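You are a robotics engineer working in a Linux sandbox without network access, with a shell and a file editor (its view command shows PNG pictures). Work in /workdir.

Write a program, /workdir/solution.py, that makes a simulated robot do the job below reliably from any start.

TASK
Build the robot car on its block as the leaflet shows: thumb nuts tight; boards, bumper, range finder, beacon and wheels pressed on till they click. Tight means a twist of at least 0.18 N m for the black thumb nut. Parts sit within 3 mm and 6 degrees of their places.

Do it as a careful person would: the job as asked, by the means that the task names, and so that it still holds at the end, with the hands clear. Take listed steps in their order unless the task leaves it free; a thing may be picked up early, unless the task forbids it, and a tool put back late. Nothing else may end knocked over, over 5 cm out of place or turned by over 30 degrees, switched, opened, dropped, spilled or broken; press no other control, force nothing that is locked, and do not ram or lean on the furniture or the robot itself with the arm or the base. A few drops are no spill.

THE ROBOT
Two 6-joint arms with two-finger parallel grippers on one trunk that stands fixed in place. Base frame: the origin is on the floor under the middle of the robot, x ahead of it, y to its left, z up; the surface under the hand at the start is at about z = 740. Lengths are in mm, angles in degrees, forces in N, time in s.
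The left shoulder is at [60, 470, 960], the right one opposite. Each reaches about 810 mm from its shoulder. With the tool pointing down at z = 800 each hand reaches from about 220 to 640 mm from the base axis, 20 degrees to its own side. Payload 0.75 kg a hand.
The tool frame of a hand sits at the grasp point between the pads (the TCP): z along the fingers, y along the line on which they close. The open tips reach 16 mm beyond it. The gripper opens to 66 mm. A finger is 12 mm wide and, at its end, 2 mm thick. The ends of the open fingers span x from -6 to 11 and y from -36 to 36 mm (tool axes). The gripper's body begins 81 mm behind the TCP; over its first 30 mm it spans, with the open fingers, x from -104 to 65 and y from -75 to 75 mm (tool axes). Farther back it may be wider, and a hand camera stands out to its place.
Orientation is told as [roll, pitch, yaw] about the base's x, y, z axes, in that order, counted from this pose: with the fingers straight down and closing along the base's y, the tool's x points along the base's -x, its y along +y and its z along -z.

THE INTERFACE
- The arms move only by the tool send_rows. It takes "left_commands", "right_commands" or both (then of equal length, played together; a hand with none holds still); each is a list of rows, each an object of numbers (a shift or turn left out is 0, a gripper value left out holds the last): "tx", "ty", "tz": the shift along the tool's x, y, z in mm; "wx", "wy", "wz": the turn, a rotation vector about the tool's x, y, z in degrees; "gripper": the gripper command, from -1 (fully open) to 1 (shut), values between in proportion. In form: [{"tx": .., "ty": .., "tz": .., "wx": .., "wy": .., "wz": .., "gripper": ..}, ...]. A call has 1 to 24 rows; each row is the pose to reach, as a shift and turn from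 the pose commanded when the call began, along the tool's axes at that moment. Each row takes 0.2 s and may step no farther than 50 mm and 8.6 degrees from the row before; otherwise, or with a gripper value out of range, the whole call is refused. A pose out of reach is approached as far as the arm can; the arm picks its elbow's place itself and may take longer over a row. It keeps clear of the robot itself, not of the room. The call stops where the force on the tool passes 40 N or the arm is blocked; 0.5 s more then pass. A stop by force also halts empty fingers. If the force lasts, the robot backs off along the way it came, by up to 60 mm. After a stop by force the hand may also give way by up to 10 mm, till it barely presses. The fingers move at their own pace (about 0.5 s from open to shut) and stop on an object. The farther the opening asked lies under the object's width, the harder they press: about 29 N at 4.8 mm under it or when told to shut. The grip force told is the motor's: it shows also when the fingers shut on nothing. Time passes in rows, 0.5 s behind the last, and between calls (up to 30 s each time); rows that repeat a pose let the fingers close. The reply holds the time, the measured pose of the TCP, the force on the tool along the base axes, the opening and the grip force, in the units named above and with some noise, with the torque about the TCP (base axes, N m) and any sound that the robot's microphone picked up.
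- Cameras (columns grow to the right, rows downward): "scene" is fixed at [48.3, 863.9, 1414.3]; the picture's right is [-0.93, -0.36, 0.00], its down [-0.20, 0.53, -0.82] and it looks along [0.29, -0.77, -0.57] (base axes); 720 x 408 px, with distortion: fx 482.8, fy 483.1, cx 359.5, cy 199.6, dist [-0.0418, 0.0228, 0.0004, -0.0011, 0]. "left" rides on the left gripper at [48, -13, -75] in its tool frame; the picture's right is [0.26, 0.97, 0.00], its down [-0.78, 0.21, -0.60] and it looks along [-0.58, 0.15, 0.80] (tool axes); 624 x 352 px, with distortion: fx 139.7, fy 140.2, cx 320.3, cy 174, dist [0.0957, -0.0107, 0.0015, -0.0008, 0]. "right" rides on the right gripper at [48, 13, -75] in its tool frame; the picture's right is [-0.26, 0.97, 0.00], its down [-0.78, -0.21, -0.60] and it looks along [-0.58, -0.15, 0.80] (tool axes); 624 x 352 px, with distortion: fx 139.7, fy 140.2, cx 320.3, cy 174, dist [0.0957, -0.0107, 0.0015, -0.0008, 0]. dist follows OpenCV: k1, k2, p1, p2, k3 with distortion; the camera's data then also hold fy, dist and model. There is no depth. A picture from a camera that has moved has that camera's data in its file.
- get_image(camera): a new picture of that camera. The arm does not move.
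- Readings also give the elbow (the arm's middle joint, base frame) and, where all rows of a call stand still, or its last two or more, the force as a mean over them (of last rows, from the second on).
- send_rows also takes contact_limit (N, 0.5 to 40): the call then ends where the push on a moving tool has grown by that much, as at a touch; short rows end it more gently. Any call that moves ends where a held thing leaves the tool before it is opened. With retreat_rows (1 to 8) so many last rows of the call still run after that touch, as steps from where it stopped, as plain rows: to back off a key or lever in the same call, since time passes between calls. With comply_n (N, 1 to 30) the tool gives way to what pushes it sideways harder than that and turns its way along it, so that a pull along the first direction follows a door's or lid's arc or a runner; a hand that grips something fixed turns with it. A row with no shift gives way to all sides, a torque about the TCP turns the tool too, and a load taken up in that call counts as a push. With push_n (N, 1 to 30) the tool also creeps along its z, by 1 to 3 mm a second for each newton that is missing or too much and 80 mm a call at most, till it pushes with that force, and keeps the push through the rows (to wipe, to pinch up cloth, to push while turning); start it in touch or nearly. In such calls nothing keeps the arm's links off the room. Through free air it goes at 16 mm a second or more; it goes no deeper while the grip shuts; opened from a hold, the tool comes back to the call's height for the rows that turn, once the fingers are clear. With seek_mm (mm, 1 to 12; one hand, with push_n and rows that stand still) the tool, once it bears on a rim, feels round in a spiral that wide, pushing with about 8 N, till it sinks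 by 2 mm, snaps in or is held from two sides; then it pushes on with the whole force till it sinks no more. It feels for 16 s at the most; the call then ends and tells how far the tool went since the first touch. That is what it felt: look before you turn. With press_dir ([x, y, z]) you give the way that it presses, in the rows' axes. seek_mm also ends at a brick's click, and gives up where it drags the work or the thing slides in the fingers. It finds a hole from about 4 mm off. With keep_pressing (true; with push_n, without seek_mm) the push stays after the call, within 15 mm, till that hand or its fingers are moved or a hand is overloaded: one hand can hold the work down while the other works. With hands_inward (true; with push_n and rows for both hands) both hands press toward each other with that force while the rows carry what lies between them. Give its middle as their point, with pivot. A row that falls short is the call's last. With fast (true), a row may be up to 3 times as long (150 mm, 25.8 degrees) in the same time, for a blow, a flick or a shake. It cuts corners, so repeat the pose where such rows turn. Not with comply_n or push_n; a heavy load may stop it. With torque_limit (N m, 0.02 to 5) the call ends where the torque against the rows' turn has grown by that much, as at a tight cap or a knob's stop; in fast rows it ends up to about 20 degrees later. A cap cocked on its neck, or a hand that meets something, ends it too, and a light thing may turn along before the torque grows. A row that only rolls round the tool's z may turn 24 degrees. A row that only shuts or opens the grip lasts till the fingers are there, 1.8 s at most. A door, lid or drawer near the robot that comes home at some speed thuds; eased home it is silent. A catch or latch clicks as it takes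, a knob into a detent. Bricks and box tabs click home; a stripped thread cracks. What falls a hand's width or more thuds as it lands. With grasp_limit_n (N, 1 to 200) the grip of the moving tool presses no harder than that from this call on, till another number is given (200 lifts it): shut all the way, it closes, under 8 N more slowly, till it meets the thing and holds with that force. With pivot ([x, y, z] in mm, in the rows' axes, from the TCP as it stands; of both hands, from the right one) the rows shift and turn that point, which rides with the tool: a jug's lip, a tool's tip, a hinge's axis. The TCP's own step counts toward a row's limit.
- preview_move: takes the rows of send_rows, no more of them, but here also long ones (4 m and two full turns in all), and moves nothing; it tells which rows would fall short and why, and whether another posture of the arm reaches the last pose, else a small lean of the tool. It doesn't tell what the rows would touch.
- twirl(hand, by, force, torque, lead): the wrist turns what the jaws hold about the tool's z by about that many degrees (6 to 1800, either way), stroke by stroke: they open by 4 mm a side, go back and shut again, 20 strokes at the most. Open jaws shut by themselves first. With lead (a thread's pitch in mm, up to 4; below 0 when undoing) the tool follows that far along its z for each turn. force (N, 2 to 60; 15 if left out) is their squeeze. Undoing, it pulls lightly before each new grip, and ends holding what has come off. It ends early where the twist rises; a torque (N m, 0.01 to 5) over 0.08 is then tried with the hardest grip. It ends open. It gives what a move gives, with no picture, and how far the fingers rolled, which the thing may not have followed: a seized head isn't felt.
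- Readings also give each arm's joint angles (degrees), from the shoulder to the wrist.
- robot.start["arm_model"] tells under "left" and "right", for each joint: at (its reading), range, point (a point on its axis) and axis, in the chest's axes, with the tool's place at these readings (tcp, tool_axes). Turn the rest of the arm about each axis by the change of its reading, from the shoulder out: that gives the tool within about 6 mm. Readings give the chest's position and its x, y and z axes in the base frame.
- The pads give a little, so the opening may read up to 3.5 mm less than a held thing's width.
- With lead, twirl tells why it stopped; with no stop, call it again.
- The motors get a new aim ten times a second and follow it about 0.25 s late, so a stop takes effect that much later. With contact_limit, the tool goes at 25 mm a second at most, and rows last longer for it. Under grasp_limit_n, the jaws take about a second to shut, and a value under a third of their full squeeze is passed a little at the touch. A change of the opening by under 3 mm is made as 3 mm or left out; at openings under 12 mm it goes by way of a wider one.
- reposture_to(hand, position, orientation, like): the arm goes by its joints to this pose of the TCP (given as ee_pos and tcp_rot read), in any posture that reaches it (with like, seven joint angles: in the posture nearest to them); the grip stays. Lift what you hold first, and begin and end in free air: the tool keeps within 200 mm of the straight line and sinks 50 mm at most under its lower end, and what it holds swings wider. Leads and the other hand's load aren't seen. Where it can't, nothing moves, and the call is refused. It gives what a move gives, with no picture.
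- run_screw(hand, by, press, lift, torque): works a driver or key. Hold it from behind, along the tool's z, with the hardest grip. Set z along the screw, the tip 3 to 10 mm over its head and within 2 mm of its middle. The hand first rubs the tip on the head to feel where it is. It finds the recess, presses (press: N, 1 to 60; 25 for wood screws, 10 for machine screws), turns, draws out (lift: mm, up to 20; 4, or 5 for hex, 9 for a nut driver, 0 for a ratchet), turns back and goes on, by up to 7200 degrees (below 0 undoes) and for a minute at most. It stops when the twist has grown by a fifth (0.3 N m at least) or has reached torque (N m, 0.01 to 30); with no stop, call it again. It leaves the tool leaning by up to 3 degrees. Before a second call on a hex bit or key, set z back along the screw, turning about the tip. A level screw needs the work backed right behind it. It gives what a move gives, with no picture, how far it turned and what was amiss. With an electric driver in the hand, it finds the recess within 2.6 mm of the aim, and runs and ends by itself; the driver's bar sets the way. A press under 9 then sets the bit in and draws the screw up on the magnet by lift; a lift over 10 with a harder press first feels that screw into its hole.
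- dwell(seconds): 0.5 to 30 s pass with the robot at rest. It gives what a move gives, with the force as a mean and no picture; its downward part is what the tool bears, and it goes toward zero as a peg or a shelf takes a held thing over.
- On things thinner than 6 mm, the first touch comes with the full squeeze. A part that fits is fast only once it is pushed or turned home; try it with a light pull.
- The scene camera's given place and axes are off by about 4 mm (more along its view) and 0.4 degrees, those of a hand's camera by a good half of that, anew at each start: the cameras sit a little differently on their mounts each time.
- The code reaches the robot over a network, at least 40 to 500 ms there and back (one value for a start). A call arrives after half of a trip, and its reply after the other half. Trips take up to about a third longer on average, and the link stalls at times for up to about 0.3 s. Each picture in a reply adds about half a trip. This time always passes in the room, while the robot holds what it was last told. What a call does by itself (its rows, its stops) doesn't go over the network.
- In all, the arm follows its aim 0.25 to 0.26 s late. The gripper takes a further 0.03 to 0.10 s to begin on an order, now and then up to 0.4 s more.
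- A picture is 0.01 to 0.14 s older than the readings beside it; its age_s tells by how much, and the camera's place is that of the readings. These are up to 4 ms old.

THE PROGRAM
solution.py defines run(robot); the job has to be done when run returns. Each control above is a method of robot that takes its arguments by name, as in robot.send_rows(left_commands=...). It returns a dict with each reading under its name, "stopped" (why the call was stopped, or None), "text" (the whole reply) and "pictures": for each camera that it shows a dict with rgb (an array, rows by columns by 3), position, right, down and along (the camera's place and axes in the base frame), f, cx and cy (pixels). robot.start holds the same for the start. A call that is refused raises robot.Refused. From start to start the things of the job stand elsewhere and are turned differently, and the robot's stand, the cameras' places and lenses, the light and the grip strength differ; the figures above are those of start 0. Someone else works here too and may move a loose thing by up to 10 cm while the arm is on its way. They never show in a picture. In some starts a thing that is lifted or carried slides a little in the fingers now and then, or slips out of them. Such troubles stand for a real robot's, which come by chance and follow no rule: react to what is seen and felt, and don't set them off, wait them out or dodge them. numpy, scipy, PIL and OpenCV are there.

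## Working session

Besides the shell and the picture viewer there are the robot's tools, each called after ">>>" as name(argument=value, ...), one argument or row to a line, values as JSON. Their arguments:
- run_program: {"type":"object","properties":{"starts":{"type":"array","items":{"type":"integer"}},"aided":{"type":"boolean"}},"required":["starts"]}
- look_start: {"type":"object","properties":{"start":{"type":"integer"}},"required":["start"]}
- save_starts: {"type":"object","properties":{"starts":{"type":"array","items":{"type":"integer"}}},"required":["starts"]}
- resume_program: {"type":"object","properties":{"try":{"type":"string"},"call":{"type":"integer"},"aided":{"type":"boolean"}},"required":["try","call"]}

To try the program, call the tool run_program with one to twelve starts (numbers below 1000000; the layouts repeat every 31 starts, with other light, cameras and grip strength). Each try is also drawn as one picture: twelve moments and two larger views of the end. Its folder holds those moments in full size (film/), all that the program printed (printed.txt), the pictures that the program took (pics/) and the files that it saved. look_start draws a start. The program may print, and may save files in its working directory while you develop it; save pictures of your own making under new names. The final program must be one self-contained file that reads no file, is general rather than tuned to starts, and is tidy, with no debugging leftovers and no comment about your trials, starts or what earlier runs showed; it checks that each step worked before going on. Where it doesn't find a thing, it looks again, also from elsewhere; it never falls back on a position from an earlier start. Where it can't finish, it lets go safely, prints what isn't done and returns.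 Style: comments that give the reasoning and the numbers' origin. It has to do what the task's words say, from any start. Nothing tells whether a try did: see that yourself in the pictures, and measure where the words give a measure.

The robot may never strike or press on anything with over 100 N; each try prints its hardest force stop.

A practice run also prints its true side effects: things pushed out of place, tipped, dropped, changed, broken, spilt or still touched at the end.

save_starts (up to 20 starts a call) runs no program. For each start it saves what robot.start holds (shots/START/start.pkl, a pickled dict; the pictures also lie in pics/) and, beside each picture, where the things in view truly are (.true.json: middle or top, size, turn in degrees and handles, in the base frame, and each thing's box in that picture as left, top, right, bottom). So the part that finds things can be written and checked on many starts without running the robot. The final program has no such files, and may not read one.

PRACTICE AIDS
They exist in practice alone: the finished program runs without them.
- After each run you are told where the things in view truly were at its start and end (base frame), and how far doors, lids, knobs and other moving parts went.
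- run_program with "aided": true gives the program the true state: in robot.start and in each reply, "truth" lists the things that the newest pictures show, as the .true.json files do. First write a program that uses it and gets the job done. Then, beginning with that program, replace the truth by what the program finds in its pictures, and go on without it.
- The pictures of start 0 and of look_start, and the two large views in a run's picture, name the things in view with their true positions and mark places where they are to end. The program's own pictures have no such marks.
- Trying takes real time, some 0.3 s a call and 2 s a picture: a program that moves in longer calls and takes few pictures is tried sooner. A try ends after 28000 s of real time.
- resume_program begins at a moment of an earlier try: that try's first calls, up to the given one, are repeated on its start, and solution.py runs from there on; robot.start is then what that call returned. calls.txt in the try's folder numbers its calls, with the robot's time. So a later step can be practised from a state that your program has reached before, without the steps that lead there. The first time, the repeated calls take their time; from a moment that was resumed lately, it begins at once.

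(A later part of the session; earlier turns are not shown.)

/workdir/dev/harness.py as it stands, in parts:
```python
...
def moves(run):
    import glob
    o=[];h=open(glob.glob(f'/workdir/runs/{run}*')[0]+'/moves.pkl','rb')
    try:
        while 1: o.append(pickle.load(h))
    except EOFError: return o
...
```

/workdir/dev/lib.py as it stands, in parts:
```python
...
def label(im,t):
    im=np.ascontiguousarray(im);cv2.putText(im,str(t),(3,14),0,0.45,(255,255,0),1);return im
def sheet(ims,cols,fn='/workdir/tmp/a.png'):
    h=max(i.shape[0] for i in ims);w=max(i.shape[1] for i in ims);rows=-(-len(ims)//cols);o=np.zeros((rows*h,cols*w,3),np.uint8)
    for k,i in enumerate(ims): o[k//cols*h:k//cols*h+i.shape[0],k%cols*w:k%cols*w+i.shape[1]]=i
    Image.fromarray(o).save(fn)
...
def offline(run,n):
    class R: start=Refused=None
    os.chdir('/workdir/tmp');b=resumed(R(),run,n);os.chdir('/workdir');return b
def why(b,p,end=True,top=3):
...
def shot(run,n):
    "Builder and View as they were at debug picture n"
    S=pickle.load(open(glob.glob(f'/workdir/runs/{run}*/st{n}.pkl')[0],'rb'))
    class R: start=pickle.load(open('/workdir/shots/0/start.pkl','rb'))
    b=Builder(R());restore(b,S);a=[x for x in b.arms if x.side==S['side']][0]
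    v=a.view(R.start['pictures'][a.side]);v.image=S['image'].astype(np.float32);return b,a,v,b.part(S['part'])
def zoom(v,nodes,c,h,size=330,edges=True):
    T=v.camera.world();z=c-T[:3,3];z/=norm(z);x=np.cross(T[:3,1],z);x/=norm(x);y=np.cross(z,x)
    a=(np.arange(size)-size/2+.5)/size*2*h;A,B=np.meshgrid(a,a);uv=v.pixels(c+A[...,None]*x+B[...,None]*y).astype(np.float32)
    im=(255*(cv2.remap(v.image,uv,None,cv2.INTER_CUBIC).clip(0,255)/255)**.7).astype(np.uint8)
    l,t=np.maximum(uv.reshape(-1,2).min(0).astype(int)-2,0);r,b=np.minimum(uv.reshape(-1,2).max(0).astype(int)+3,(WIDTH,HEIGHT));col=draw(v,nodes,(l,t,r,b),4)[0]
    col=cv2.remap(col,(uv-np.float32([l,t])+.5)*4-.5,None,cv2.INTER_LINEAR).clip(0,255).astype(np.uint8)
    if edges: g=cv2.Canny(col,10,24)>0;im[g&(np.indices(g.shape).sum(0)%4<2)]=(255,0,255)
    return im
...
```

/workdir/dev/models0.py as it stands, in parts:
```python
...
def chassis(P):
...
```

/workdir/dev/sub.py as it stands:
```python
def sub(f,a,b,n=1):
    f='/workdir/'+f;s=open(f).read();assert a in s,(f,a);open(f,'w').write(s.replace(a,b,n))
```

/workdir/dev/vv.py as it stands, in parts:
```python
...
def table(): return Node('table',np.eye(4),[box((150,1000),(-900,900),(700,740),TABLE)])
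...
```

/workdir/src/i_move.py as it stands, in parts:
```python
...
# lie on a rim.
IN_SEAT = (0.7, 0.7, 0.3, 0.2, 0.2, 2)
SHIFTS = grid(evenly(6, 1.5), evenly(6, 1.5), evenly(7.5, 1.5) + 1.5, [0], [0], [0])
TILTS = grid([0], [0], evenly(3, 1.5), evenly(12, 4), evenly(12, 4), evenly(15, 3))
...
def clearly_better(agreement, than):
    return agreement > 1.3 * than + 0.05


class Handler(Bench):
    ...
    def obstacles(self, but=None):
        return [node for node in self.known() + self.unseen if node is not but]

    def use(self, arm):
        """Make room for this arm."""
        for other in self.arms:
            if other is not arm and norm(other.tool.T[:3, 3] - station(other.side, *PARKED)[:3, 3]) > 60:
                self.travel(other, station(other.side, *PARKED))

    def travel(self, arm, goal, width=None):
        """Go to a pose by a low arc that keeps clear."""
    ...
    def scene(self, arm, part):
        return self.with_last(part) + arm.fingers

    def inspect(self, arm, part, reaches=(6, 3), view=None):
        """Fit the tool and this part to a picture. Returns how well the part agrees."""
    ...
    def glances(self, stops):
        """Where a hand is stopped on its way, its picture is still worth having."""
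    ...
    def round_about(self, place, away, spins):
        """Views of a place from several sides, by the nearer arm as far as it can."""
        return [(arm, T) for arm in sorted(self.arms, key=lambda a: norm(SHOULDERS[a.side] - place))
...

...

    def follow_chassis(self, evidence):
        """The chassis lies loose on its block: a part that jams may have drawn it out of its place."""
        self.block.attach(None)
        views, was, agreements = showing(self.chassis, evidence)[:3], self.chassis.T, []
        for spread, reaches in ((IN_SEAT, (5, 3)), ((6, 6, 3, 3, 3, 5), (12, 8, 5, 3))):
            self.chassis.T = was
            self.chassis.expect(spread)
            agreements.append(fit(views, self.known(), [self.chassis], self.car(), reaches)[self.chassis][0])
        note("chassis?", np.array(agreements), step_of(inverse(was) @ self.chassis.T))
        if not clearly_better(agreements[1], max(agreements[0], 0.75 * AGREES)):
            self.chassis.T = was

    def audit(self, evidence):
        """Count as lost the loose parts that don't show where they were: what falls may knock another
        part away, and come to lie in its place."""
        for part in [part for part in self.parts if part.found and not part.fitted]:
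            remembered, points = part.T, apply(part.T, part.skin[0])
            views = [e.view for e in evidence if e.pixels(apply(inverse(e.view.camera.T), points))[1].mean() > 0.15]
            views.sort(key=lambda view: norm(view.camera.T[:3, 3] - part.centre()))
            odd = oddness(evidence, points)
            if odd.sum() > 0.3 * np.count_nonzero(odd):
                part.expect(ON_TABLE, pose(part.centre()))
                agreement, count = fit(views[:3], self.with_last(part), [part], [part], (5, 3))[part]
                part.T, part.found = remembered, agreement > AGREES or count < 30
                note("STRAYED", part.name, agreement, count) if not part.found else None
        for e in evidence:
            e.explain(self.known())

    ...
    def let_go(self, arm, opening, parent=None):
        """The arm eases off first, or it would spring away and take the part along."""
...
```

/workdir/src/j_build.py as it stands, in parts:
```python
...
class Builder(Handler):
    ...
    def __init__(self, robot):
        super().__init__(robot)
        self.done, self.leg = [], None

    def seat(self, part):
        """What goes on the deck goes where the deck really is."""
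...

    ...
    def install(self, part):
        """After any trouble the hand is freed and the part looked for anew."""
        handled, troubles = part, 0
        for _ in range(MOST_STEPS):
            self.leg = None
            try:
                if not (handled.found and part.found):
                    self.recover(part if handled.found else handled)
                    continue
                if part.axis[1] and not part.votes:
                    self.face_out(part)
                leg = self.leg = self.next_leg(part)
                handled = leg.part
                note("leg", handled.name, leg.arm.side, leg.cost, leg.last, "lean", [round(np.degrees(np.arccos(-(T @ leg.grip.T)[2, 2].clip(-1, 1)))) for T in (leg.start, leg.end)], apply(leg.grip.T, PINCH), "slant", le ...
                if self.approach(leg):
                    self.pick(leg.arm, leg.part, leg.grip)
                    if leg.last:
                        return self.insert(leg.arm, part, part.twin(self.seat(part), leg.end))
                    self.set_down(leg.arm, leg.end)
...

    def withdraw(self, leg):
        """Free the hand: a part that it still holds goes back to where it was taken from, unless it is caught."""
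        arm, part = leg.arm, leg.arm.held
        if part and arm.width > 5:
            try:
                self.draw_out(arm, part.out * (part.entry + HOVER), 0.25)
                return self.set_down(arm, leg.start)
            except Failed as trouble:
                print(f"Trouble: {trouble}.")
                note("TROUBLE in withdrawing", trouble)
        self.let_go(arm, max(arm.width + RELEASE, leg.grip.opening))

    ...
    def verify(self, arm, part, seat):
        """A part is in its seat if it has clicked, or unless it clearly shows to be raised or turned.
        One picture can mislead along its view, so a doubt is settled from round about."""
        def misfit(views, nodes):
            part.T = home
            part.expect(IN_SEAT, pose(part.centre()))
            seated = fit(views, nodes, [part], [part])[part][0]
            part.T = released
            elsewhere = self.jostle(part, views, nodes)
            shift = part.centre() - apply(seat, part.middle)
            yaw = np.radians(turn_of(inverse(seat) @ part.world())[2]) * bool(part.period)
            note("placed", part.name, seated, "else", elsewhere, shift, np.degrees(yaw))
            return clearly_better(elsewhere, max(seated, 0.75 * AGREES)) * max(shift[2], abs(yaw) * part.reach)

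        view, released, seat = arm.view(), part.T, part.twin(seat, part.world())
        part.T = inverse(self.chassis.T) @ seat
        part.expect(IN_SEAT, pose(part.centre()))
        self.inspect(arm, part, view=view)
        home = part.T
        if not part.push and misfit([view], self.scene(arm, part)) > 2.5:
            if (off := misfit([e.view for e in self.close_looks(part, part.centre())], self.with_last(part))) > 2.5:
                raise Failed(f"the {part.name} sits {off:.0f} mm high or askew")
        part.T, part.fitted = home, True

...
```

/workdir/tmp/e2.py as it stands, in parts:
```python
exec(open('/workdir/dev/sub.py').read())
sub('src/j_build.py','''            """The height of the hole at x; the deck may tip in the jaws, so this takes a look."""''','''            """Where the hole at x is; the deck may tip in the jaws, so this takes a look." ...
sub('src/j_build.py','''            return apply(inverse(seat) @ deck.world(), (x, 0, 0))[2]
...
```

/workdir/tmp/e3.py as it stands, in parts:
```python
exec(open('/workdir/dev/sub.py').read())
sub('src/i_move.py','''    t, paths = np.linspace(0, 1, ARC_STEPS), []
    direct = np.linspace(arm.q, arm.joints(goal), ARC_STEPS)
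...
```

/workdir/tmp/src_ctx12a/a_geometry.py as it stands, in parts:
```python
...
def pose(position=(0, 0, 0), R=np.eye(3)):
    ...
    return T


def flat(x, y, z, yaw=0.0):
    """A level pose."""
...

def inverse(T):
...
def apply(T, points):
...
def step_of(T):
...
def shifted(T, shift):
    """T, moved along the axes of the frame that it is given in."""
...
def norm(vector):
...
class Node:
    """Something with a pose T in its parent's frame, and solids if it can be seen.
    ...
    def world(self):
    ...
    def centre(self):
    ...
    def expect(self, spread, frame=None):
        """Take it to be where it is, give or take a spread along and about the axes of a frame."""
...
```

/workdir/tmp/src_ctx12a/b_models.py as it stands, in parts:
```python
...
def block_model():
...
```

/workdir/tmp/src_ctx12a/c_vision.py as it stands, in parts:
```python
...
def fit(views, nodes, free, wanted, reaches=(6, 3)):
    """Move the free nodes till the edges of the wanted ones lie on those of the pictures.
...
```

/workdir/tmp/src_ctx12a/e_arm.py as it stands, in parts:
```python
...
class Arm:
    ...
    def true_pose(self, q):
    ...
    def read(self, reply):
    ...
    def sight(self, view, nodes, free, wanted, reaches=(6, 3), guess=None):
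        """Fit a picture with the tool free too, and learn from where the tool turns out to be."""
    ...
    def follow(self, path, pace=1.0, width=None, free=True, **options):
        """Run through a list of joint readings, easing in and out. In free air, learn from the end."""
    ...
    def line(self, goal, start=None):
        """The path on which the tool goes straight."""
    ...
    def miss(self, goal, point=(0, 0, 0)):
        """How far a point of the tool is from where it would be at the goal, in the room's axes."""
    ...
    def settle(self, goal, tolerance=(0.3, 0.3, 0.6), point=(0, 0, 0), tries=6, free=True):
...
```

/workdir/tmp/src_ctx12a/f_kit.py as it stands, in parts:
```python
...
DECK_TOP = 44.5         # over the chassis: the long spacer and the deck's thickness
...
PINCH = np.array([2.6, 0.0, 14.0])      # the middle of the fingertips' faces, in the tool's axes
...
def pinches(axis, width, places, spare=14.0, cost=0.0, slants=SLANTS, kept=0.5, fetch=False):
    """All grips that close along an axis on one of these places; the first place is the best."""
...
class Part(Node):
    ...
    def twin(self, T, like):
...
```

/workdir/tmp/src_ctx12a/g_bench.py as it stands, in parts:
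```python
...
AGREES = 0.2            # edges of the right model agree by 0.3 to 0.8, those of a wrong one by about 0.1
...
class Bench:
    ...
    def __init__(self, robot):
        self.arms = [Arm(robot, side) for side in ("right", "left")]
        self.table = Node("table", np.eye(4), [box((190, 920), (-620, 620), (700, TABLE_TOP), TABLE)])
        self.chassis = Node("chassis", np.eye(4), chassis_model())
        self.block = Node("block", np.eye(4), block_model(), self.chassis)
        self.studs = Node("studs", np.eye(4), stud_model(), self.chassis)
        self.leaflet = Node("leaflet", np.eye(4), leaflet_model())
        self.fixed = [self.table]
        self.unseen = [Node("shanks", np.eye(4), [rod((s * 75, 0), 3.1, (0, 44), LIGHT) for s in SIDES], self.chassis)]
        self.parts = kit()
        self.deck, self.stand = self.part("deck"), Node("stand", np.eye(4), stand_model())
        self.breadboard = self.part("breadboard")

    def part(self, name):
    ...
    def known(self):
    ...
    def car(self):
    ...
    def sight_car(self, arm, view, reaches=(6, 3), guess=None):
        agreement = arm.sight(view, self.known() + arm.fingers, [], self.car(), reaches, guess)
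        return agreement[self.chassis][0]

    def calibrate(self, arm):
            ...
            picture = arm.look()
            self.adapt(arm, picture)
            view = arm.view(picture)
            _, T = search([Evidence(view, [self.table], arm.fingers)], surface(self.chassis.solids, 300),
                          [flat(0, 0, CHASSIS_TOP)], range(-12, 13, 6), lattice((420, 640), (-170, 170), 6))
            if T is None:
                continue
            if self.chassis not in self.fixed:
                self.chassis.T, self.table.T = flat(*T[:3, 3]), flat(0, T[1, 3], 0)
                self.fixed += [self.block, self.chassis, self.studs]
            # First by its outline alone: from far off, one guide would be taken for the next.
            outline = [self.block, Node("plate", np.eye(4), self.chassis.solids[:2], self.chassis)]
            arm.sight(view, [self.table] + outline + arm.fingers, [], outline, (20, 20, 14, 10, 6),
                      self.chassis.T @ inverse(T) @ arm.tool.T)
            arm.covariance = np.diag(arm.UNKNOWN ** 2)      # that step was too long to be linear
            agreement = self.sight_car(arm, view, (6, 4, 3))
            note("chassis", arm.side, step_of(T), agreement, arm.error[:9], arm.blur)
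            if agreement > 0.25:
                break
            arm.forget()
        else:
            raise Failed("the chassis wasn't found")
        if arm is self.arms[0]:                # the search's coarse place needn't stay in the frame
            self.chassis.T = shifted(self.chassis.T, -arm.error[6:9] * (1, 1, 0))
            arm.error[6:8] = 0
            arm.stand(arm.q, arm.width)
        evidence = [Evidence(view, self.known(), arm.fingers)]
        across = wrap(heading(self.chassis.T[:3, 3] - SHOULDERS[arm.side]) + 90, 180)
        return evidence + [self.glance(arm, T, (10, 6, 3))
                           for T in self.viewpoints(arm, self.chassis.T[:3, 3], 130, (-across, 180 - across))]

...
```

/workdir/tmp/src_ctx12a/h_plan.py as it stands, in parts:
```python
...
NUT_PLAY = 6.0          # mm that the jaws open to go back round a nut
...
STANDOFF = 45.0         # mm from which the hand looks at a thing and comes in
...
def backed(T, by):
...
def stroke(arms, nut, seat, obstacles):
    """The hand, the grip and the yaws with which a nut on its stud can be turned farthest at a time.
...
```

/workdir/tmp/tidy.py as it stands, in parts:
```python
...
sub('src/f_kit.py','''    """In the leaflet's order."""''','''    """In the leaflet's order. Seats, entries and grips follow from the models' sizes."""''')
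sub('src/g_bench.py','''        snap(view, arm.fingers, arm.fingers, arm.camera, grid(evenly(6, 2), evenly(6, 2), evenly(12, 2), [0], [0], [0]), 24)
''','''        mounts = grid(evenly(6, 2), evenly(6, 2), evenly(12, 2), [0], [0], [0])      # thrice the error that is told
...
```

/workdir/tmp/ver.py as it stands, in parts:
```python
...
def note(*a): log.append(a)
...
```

View /workdir/tmp/a.png

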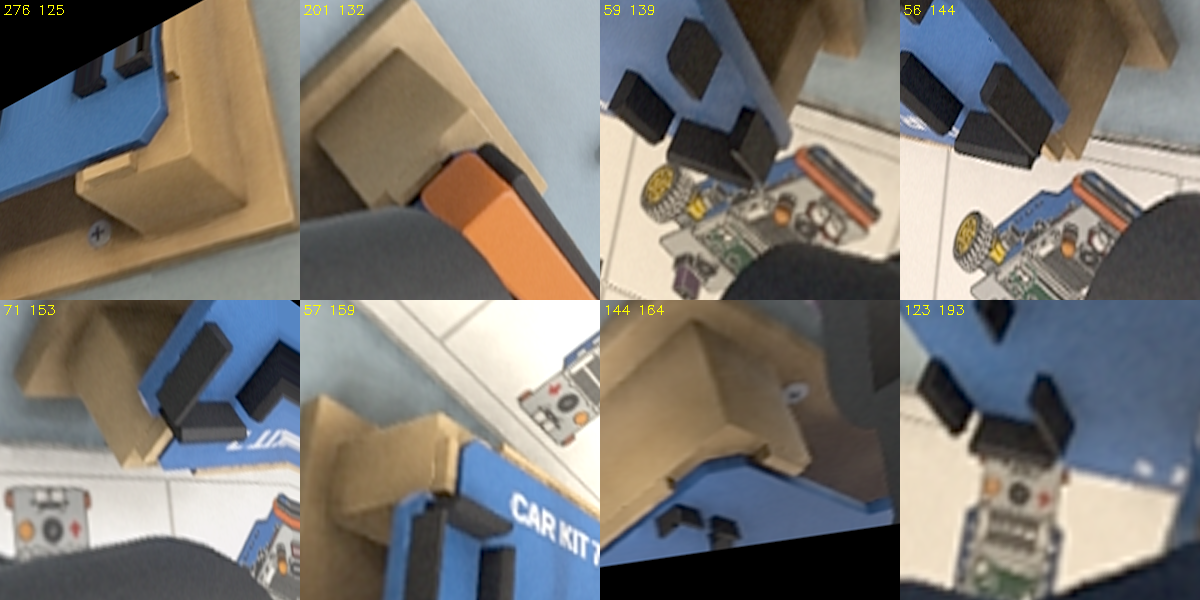

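```bash
cd /workdir && sed -n '/^leg short spacer/,/^TROUBLE no/p' runs/063_start53/notes.txt | cut -c1-130 | grep -v examine; cat > tmp/t32.py <<'E'
exec(open('/workdir/dev/lib.py').read())
b=offline('063_start53',197);p=b.part('short spacer');p.T=pose((611.5,2,783.8))
why(b,p,False,4)
p.grips=[g for g in pinches(Y,15.6,[(0,0,11),(0,0,12.5),(3,0,11),(-3,0,11)],spare=5,slants=(0,12,-12,24,-24))]
why(b,p,False,4)
E
python tmp/t32.py; grep -h "^lies" runs/05*/notes.txt runs/06*/notes.txt | awk '$NF>25' | cut -c1-100
```

```text
leg short spacer left 7.40 True lean [42, 42] [0.  0.  7.5] slant 0 
there? short spacer 0.45 else 0.45 0.54 0.01
  #199 see 0.47/43 block 0.39 tool [-0.7 -0.1 -0.3 0.1 -0.1 -0.1] part [-1.1 0.3 -0.0 -0.0 -0.0 0.7]
  #201 see 0.51/51 block 0.42 tool [-0.2 0.0 -0.2 0.0 -0.0 0.0] part [0.2 0.6 -0.1 -0.0 0.0 -0.0]
gripping short spacer [ 0.07 -0.62 -0.03]
width 13.60 15.60
  #207 see 0.34/41 block 0.33 tool [-0.7 0.4 0.5 -0.2 -0.0 -0.1] part [-0.9 0.0 1.2 0.0 -0.4 0.0]
  #209 see 0.32/40 motor 0.36 tool [-0.2 0.2 -0.2 -0.0 0.0 0.1] part [-0.1 0.0 0.1 0.0 -0.0 0.0]
  #211 see 0.27/40 motor 0.32 tool [0.1 -0.1 -0.1 -0.0 -0.0 0.1] part [-0.0 0.0 0.0 -0.0 0.0 -0.0]
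peck [0 0 0] [ 1.76 -3.35 31.55]
peck [0 0 0] [ 1.36 -0.93 28.38]
peck [1.02 0.59 0.  ] [ 1.41 -1.18 28.09]
TROUBLE the short spacer fell out of the jaws
chassis? [0. 0.] [0. 0. 0. 0. 0. 0.]
lies short spacer True 0.69 [611.  -1. 789.] [0.01 0.   1.  ] 42.80
TROUBLE no hand has the reach and the room for the short spacer
  short spacer start right 2 [-5.2 motor clamp lean42 up0 [0. 0. 8.] c3.3] [-5.2 motor clamp lean42 up0 [0. 0. 7.] c3.3]
  short spacer start left 18 [-3.5 studs lean36 up0 [0. 0. 8.] c3.3] [-3.5 studs lean36 up0 [0. 0. 8.] c3.3] [-3.9 shanks lean42 up0 [0. 0. 8.] c2.1] [-3.9 shanks lean42 up0 [0. 0. 7.] c2.1]
  short spacer start right 260 [-3.1 motor clamp lean42 up0 [ 0.  0. 13.] c3.2] [-3.1 motor clamp lean42 up0 [ 0.  0. 12.] c3.2] [-3.3 shanks lean43 up0 [-3.  0. 11.] c3.0] [-3.3 shanks lean43 up0 [ 3.  0. 11.] c3.0]
  short spacer start left 486 [-2.6 motor clamp lean36 up0 [ 0.  0. 11.] c3.3] [-2.6 motor clamp lean36 up0 [ 0.  0. 11.] c3.3] [-3.3 motor clamp lean36 up0 [ 0.  0. 12.] c3.2] [-3.3 motor clamp lean36 up0 [ 0.  0. 13.] c3.2]
lies long spacer True [452.  -8. 792.] [ 1.    0.   -0.01] 44.42
lies left motor True [567.  95. 800.] [0.01 0.88 0.48] 43.86
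lies driver board False [474.  82. 855.] [ 0.01 -0.04  1.  ] 98.66
lies driver board False [474.  82. 855.] [ 0.01 -0.04  1.  ] 98.66
lies driver board False [474.  82. 855.] [ 0.01 -0.04  1.  ] 98.66
lies driver board False [474.  82. 855.] [ 0.01 -0.04  1.  ] 98.66
lies driver board False [474.  82. 855.] [ 0.01 -0.04  1.  ] 98.66
lies driver board False [474.  82. 855.] [ 0.01 -0.04  1.  ] 98.66
lies driver board False [474.  82. 855.] [ 0.01 -0.04  1.  ] 98.66
lies driver board False [474.  82. 855.] [ 0.01 -0.04  1.  ] 98.66
lies driver board False [474.  82. 855.] [ 0.01 -0.04  1.  ] 98.66
lies driver board False [474.  82. 855.] [ 0.01 -0.04  1.  ] 98.66
lies driver board False [474.  82. 855.] [ 0.01 -0.04  1.  ] 98.66
lies driver board False [474.  82. 855.] [ 0.01 -0.04  1.  ] 98.66
lies driver board False [474.  82. 855.] [ 0.01 -0.04  1.  ] 98.66
lies driver board False [474.  82. 855.] [ 0.01 -0.04  1.  ] 98.66
lies driver board False [474.  82. 855.] [ 0.01 -0.04  1.  ] 98.66
lies driver board False [474.  82. 855.] [ 0.01 -0.04  1.  ] 98.66
lies driver board False [474.  82. 855.] [ 0.01 -0.04  1.  ] 98.66
lies driver board False [474.  82. 855.] [ 0.01 -0.04  1.  ] 98.66
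lies driver board False [474.  82. 855.] [ 0.01 -0.04  1.  ] 98.66
lies driver board False [474.  82. 855.] [ 0.01 -0.04  1.  ] 98.66
lies driver board False [474.  82. 855.] [ 0.01 -0.04  1.  ] 98.66
lies driver board False [474.  82. 855.] [ 0.01 -0.04  1.  ] 98.66
lies driver board False [474.  82. 855.] [ 0.01 -0.04  1.  ] 98.66
lies long spacer False [433.  51. 911.] [ 0.04 -0.    1.  ] 150.45
lies long spacer False [433.  51. 911.] [ 0.04 -0.    1.  ] 150.45
lies long spacer False [433.  51. 911.] [ 0.04 -0.    1.  ] 150.45
lies long spacer False [433.  51. 911.] [ 0.04 -0.    1.  ] 150.45
lies long spacer False [433.  51. 911.] [ 0.04 -0.    1.  ] 150.45
lies long spacer False [433.  51. 911.] [ 0.04 -0.    1.  ] 150.45
lies long spacer False [433.  51. 911.] [ 0.04 -0.    1.  ] 150.45
lies long spacer False [433.  51. 911.] [ 0.04 -0.    1.  ] 150.45
lies long spacer False [433.  51. 911.] [ 0.04 -0.    1.  ] 150.45
lies long spacer False [433.  51. 911.] [ 0.04 -0.    1.  ] 150.45
lies long spacer False [433.  51. 911.] [ 0.04 -0.    1.  ] 150.45
lies long spacer False [433.  51. 911.] [ 0.04 -0.    1.  ] 150.45
lies long spacer False [433.  51. 911.] [ 0.04 -0.    1.  ] 150.45
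lies long spacer False [433.  51. 911.] [ 0.04 -0.    1.  ] 150.45
lies long spacer False [433.  51. 911.] [ 0.04 -0.    1.  ] 150.45
lies long spacer False [433.  51. 911.] [ 0.04 -0.    1.  ] 150.45
lies long spacer False [433.  51. 911.] [ 0.04 -0.    1.  ] 150.45
lies long spacer False [433.  51. 911.] [ 0.04 -0.    1.  ] 150.45
lies long spacer False [433.  51. 911.] [ 0.04 -0.    1.  ] 150.45
lies long spacer False [433.  51. 911.] [ 0.04 -0.    1.  ] 150.45
lies long spacer False [433.  51. 911.] [ 0.04 -0.    1.  ] 150.45
lies long spacer False [433.  51. 911.] [ 0.04 -0.    1.  ] 150.45
lies long spacer False [433.  51. 911.] [ 0.04 -0.    1.  ] 150.45
lies long spacer False [433.  51. 911.] [ 0.04 -0.    1.  ] 150.45
lies long spacer False [433.  51. 911.] [ 0.04 -0.    1.  ] 150.45
lies long spacer False [433.  51. 911.] [ 0.04 -0.    1.  ] 150.45
lies long spacer False [433.  51. 911.] [ 0.04 -0.    1.  ] 150.45
lies long spacer False [433.  51. 911.] [ 0.04 -0.    1.  ] 150.45
lies long spacer False [433.  51. 911.] [ 0.04 -0.    1.  ] 150.45
lies long spacer False [433.  51. 911.] [ 0.04 -0.    1.  ] 150.45
lies long spacer False [433.  51. 911.] [ 0.04 -0.    1.  ] 150.45
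lies long spacer False [433.  51. 911.] [ 0.04 -0.    1.  ] 150.45
lies long spacer False [433.  51. 911.] [ 0.04 -0.    1.  ] 150.45
lies long spacer False [433.  51. 911.] [ 0.04 -0.    1.  ] 150.45
lies long spacer False [433.  51. 911.] [ 0.04 -0.    1.  ] 150.45
lies long spacer False [433.  51. 911.] [ 0.04 -0.    1.  ] 150.45
lies long spacer False [433.  51. 911.] [ 0.04 -0.    1.  ] 150.45
lies long spacer False [433.  51. 911.] [ 0.04 -0.    1.  ] 150.45
lies long spacer False [433.  51. 911.] [ 0.04 -0.    1.  ] 150.45
lies long spacer False [433.  51. 911.] [ 0.04 -0.    1.  ] 150.45
lies long spacer False [433.  51. 911.] [ 0.04 -0.    1.  ] 150.45
lies long spacer False [433.  51. 911.] [ 0.04 -0.    1.  ] 150.45
lies battery True [605. -46. 870.] [-0.02  0.    1.  ] 105.29
lies long spacer False [432.  48. 807.] [ 0.18 -0.    0.98] 46.12
lies long spacer False [432.  48. 807.] [ 0.18 -0.    0.98] 46.12
lies long spacer False [432.  48. 807.] [ 0.18 -0.    0.98] 46.12
lies long spacer False [432.  48. 807.] [ 0.18 -0.    0.98] 46.12
lies long spacer False [432.  48. 807.] [ 0.18 -0.    0.98] 46.12
lies long spacer False [432.  48. 807.] [ 0.18 -0.    0.98] 46.12
lies long spacer False [432.  48. 807.] [ 0.18 -0.    0.98] 46.12
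lies long spacer False [432.  48. 807.] [ 0.18 -0.    0.98] 46.12
lies long spacer False [432.  48. 807.] [ 0.18 -0.    0.98] 46.12
lies long spacer False [432.  48. 807.] [ 0.18 -0.    0.98] 46.12
lies long spacer False [432.  48. 807.] [ 0.18 -0.    0.98] 46.12
lies long spacer False [432.  48. 807.] [ 0.18 -0.    0.98] 46.12
lies long spacer False [432.  48. 807.] [ 0.18 -0.    0.98] 46.12
lies long spacer False [432.  48. 807.] [ 0.18 -0.    0.98] 46.12
lies long spacer False [432.  48. 807.] [ 0.18 -0.    0.98] 46.12
lies long spacer False [432.  48. 807.] [ 0.18 -0.    0.98] 46.12
lies long spacer False [432.  48. 807.] [ 0.18 -0.    0.98] 46.12
lies long spacer False [432.  48. 807.] [ 0.18 -0.    0.98] 46.12
lies cell pack False [520. 214. 813.] [-0.07  0.78  0.62] 40.17
lies deck True 1.77 [507. -25. 832.] [-0.06  0.27  0.96] 62.92
lies short spacer True 0.85 [634.  67. 819.] [ 0.07 -0.    1.  ] 72.00
lies short spacer True 0.75 [635.  65. 820.] [ 0.04 -0.    1.  ] 72.78
lies short spacer True 0.69 [611.  -1. 789.] [0.01 0.   1.  ] 42.80
lies short spacer True 0.73 [611.  -1. 790.] [ 0.01 -0.    1.  ] 43.06
lies short spacer True 0.69 [611.  -1. 790.] [ 0. -0.  1.] 43.19
```

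```bash
cd /workdir && for d in runs/05[36]* runs/06*; do [ -f $d/notes.txt ] && awk -v d=$(basename $d) '/^leg /{on=($2=="short"); if(on)l=$8 $9} on&&/^width/{printf "%s%s:%s ", substr(d,10), l, $2}' $d/notes.txt; done; echo; cat > tmp/t33.py <<'E'
exec(open('/workdir/dev/lib.py').read())
ims=[]
for run,ns in (('063_start53',(201,207,209,211)),):
    for n in ns:
        b,a,v,p=shot(run,n);ims.append(label(zoom(v,b.scene(a,p),p.centre(),22,280),f'{run[-2:]} {n}'))
sheet(ims,4)
b,a,v,p=shot('063_start53',211)
for m in moves('063_start53'):
    if 210<m['n']<224: print(m['n'],(apply(a.true_pose(m['q'])@p.T,(0,0,0))-b.seat(p)[:3,3]).round(1),m['F'],m['stopped'] and m['stopped'][:60])
E
python tmp/t33.py; grep -A9 "^#### 2[12][0-9] send" runs/063_start53/log.txt | grep "####\|left_grip_w\|heard" | tr '\n' ' ' | sed 's/send_rows {.left_commands.: [0-9]*}//g'
```

```text
11[24,24]:14.80 11[30,30]:14.00 14[30,30]:14.80 15[30,30]:14.60 31[30,30]:14.40 32[30,30]:14.20 33[42,42]:14.50 34[30,30]:14.10 35[30,30]:13.90 16[18,18]:13.90 16[30,30]:13.90 17[36,36]:14.00 18[42,42]:14.00 19[6,6]:14.00 19[30,30]:14.00 19[6,6]:14.00 19[30,30]:14.00 20[30,30]:14.70 21[0,0]:14.70 21[30,30]:14.50 22[42,42]:0.00 22[42,42]:14.60 37[18,18]:14.90 37[42,42]:14.40 37[43,42]:13.90 37[43,42]:13.90 37[18,18]:14.90 37[42,42]:14.20 46[30,30]:14.70 53[42,42]:13.60 68[18,18]:14.80 68[42,42]:14.80 
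212 [ 1.8 -3.3 31.6] [0.0, 0.8, 8.1] None
213 [ 1.6 -2.2 37.5] [-15.9, 11.6, 0.0] None
214 [-0.7 -0.9 34.3] [22.1, -15.5, -3.8] None
215 [ 1.4 -0.9 28.5] [0.6, 0.3, 9.2] None
216 [ 2.2  0.3 40.4] [2.1, -1.8, -7.3] None
217 [ 0.7 -0.  35.5] [3.0, -2.4, 4.3] None
218 [ 1.5 -1.2 28.2] [-6.1, 4.6, 10.0] None
220 [ 2.  -0.4 41.5] [6.7, -5.0, -0.6] stopped in row 3 (left hand): the held thing left the tool; 
221 [ 2.1 -0.4 41.6] [5.5, -5.6, -1.6] None
222 [ 2.1 -0.3 41.8] [1.5, -2.4, -2.3] None
223 [-12.4  25.6  77. ] [17.5, -11.7, -3.8] None
#### 210   left_grip_width: 13.6 #### 212   left_grip_width: 13.6 #### 213   left_grip_width: 13.6 #### 214   left_grip_width: 13.6 #### 215   left_grip_width: 13.6 #### 216   left_grip_width: 13.6 #### 217   left_grip_width: 13.6 #### 218   left_grip_width: 13.6 #### 219   left_grip_width: 0.0 #### 221   left_grip_width: 0.0 #### 222   left_grip_width: 30.0 #### 223   left_grip_width: 30.0 #### 224   left_grip_width: 30.0 #### 225 send_rows {'right_commands': 24}  left_grip_width: 30.0 #### 226 send_rows {'right_commands': 5}  left_grip_width: 30.0 #### 228 send_rows {'right_commands': 23}  left_grip_width: 30.0 
```

View /workdir/tmp/a.png

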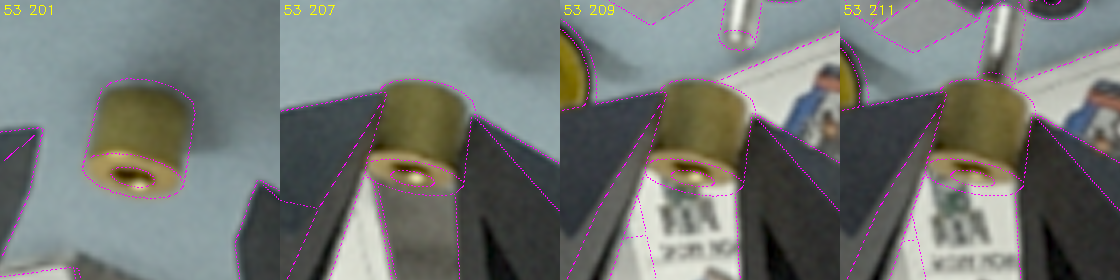

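```bash
cd /workdir && cat > tmp/e4.py <<'E'
exec(open('/workdir/dev/sub.py').read())
# block on its own
sub('src/g_bench.py','''        self.block = Node("block", np.eye(4), block_model(), self.chassis)
''','''        self.block = Node("block", np.eye(4), block_model())
''')
sub('src/g_bench.py','''                self.chassis.T, self.table.T = flat(*T[:3, 3]), flat(0, T[1, 3], 0)
''','''                self.block.T, self.chassis.T, self.table.T = flat(*T[:3, 3]), flat(*T[:3, 3]), flat(0, T[1, 3], 0)
''')
sub('src/g_bench.py','''            self.chassis.T = shifted(self.chassis.T, -arm.error[6:9] * (1, 1, 0))
''','''            self.block.T = self.chassis.T = shifted(self.chassis.T, -arm.error[6:9] * (1, 1, 0))
''')
sub('src/g_bench.py','''        agreement = arm.sight(view, self.known() + arm.fingers, [], self.car(), reaches, guess)
        return agreement[self.chassis][0]
''','''        return self.pooled(arm.sight(view, self.known() + arm.fingers, [], self.car(), reaches, guess))

    def pooled(self, agreement):
        """How well the car agrees as a whole, leaving out its block."""
        shares, counts = np.transpose([agreement[node] for node in self.car()[1:]])
        return shares @ counts / (counts.sum() + 10)
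''')
s=open('src/i_move.py').read()
a=s.index('    def follow_chassis');b=s.index('    def audit')
s=s[:a]+'''    def follow_chassis(self, evidence):
        """The chassis lies loose between lips of its block that are 3 mm high. A part that jams, or jaws
        that slip round a tight nut, may draw it out."""
        was, fits = self.chassis.T, []
        views = sorted((e.view for e in evidence), key=lambda view: norm(view.camera.T[:3, 3] - was[:3, 3]))[:3]
        for self.chassis.T, spread, reaches in ((self.block.T, IN_SEAT, (5, 3)), (self.block.T, ON_LIP, (12, 8, 5, 3)),
                                                (was, ON_LIP, (20, 14, 10, 6, 3))):
            self.chassis.expect(spread)
            fits.append((self.pooled(fit(views, self.known(), [self.chassis], self.car(), reaches)), self.chassis.T))
        agreement, T = max(fits, key=lambda f: f[0])
        self.chassis.T = was if agreement < AGREES else T if clearly_better(agreement, fits[0][0]) else self.block.T
        note("chassis?", np.array([f[0] for f in fits]), step_of(inverse(self.block.T) @ T), "OUT" * (self.chassis.T is not self.block.T))

'''+s[b:]
open('src/i_move.py','w').write(s)
sub('src/i_move.py','''IN_SEAT = (0.7, 0.7, 0.3, 0.2, 0.2, 2)
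''','''IN_SEAT, ON_LIP = (0.7, 0.7, 0.3, 0.2, 0.2, 2), (6, 6, 3, 3, 3, 5)
''')
sub('src/j_build.py','''                if part.axis[1] and not part.votes:
''','''                self.reseat()
                if part.axis[1] and not part.votes:
''')
sub('src/j_build.py','''    def withdraw(self, leg):
''','''    def look_at_car(self):
        self.follow_chassis(self.glances(self.round_about(self.chassis.centre() + Z * 30, 110, (-120, 0, 120))))

    def reseat(self):
        """Lead the car back between the block's lips, by the stud or nut at the end that is farther out.
        Where there is no room for that any more, it is built where it lies."""
        def out(nut):
            return norm((self.chassis.T - self.block.T) @ (*nut.seat[:2, 3], 0, 1))

        nuts = [part for part in self.parts if part.thread]
        while self.leadings_left and out(nut := max(nuts, key=out)) > 2:
            self.leadings_left -= 1
            if way := stroke(self.arms, nut, self.seat(nut), self.obstacles(nut)):
                arm, grip, yaws = way
                height = nut.T[2, 3] if nut.fitted else DECK_TOP - 3
                self.lead_back(arm, flat(*nut.seat[:2, 3], height, np.median(yaws)) @ grip.T, grip.width + NUT_PLAY)
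                self.look_at_car()

    def lead_back(self, arm, handle, opening):
        """The car's friction holds the soft arm back, so it aims on by what is missing."""
        self.use(arm)
        self.travel(arm, backed(self.chassis.T @ handle, STANDOFF), opening)
        arm.settle(self.chassis.T @ handle, (1.2, 1.2, 1.5), PINCH, 3)
        arm.grip(0)
        aim = goal = self.block.T @ handle
        for _ in range(3):
            arm.follow(arm.line(aim), 0.15, free=False)
            note("leading", arm.width, arm.miss(goal, PINCH))
            aim = shifted(aim, arm.miss(goal, PINCH) * (0.7, 0.7, 0))
        self.let_go(arm, opening)

    def withdraw(self, leg):
''')
sub('src/j_build.py','''        self.done, self.leg = [], None
''','''        self.done, self.leg, self.leadings_left = [], None, 10
''')
sub('src/j_build.py','''        view, released, seat = arm.view(), part.T, part.twin(seat, part.world())
        part.T = inverse(self.chassis.T) @ seat
        part.expect(IN_SEAT, pose(part.centre()))
        self.inspect(arm, part, view=view)
        home = part.T
        if not part.push and misfit([view], self.scene(arm, part)) > 2.5:
''','''        seat = inverse(self.chassis.T) @ part.twin(seat, part.world())
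        view, released, part.T = arm.view(), part.T, seat
        if self.sight_car(arm, view) < 0.75 * AGREES:
            note("CAR?", self.sight_car(arm, view))
            self.look_at_car()
            view = arm.view()
        seat = self.chassis.T @ seat
        part.expect(IN_SEAT, pose(part.centre()))
        self.inspect(arm, part, view=view)
        home = part.T
        if not part.push and misfit([view], self.scene(arm, part)) > 2.5:
''')
E
python tmp/e4.py; grep -n "class Evidence" -A32 src/d_search.py; grep -n "class View" -A30 src/c_vision.py
```

```text
52:class Evidence:
53-    """A view whose camera stays where it was, and how badly known things explain each pixel."""
54-
55-    def __init__(self, view, known, hand):
56-        hidden = draw(view, hand, fine=1)[1] > 0
57-        self.view = copy.copy(view)
58-        self.view.camera = Node("camera", view.camera.world())
59-        self.view.usable = view.usable & (cv2.dilate(hidden.astype(np.uint8), np.ones((9, 9))) == 0)
60-        colour, nearness = draw(self.view, known, fine=1)[:2]
61-        bare = self.view.usable & np.all(colour == TABLE, 2) & (nearness > 1 / 300)
62-        if bare.sum() > 5000:                                  # the exposure differs between pictures
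63-            self.view.image = view.image * np.float32(TABLE / np.median(view.image[bare], 0))
64-        self.tones = tones(cv2.GaussianBlur(self.view.image, (0, 0), 0.7))
65-        self.unexplained, self.nearness = np.zeros((2, HEIGHT, WIDTH), np.float32)
66-        self.explain(known)
67-
68-    def explain(self, known, window=(0, 0, WIDTH, HEIGHT)):
69-        left, top, right, bottom = window
70-        if right > left and bottom > top:
71-            colour, nearness = draw(self.view, known, window, 1)[:2]
72-            there = np.s_[top:bottom, left:right]
73-            self.unexplained[there] = unlike(self.tones[there], tones(soften(colour, 1, self.view.blur)))
74-            self.nearness[there] = np.where(self.view.usable[there], nearness, 1)
75-
76-    def pixels(self, points):
77-        """For points in the camera's frame: their pixels' flat indices, and whether they show."""
78-        depth = np.maximum(points[..., 2], 1)
79-        u = (points[..., 0] / depth * FOCAL + (CENTRE[0] + 0.5)).clip(0, WIDTH - 1).astype(np.int32)
80-        v = (points[..., 1] / depth * FOCAL + (CENTRE[1] + 0.5)).clip(0, HEIGHT - 1).astype(np.int32)
81-        index = v * WIDTH + u
82-        return index, (self.nearness.take(index) * (depth - 8) < 1) & (depth > 20)
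83-
84-    def gains(self, palette):
14:class View:
15-    """One picture of a hand camera, undistorted and balanced, with the node of its camera."""
16-
17-    def __init__(self, picture, camera, balance=(1, 1, 1), blur=1.1):
18-        lens = np.array([[picture["f"], 0, picture["cx"] - 0.3], [0, picture["fy"], picture["cy"] - 0.3], [0, 0, 1]])
19-        ideal = np.array([[FOCAL, 0, CENTRE[0]], [0, FOCAL, CENTRE[1]], [0, 0, 1]])
20-        u, v = cv2.initUndistortRectifyMap(lens, np.array(picture["dist"], float), None, ideal,
21-                                           (WIDTH, HEIGHT), cv2.CV_32FC1)
22-        rgb = np.asarray(picture["rgb"], np.float32)
23-        self.image = cv2.remap(rgb, u, v, cv2.INTER_CUBIC, borderMode=cv2.BORDER_REPLICATE)
24-        self.image *= np.float32(balance)
25-        self.usable = (u > 1) & (v > 1) & (u < rgb.shape[1] - 2) & (v < rgb.shape[0] - 2)
26-        self.camera, self.blur = camera, blur
27-
28-    def pixels(self, points):
29-        p = apply(inverse(self.camera.world()), points)
30-        return CENTRE + FOCAL * p[..., :2] / np.maximum(p[..., 2:], 1e-3)
31-
32-    def window(self, nodes, margin):
33-        """The part of the picture (left, top, right, bottom) that these nodes cover."""
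34-        eye = inverse(self.camera.world())
35-        spans = [extent(apply(eye @ n.world(), n.corners)) for n in nodes]
36-        spans = np.array([s for s in spans if s is not None]).reshape(-1, 4)
37-        if not len(spans):
38-            return 0, 0, 0, 0
39-        low = np.clip(spans[:, :2].min(0) - margin, 0, (WIDTH, HEIGHT))
40-        high = np.clip(spans[:, 2:].max(0) + margin, 0, (WIDTH, HEIGHT))
41-        return (*low.astype(int), *np.ceil(high).astype(int))
42-
43-
44-def extent(corners):
```

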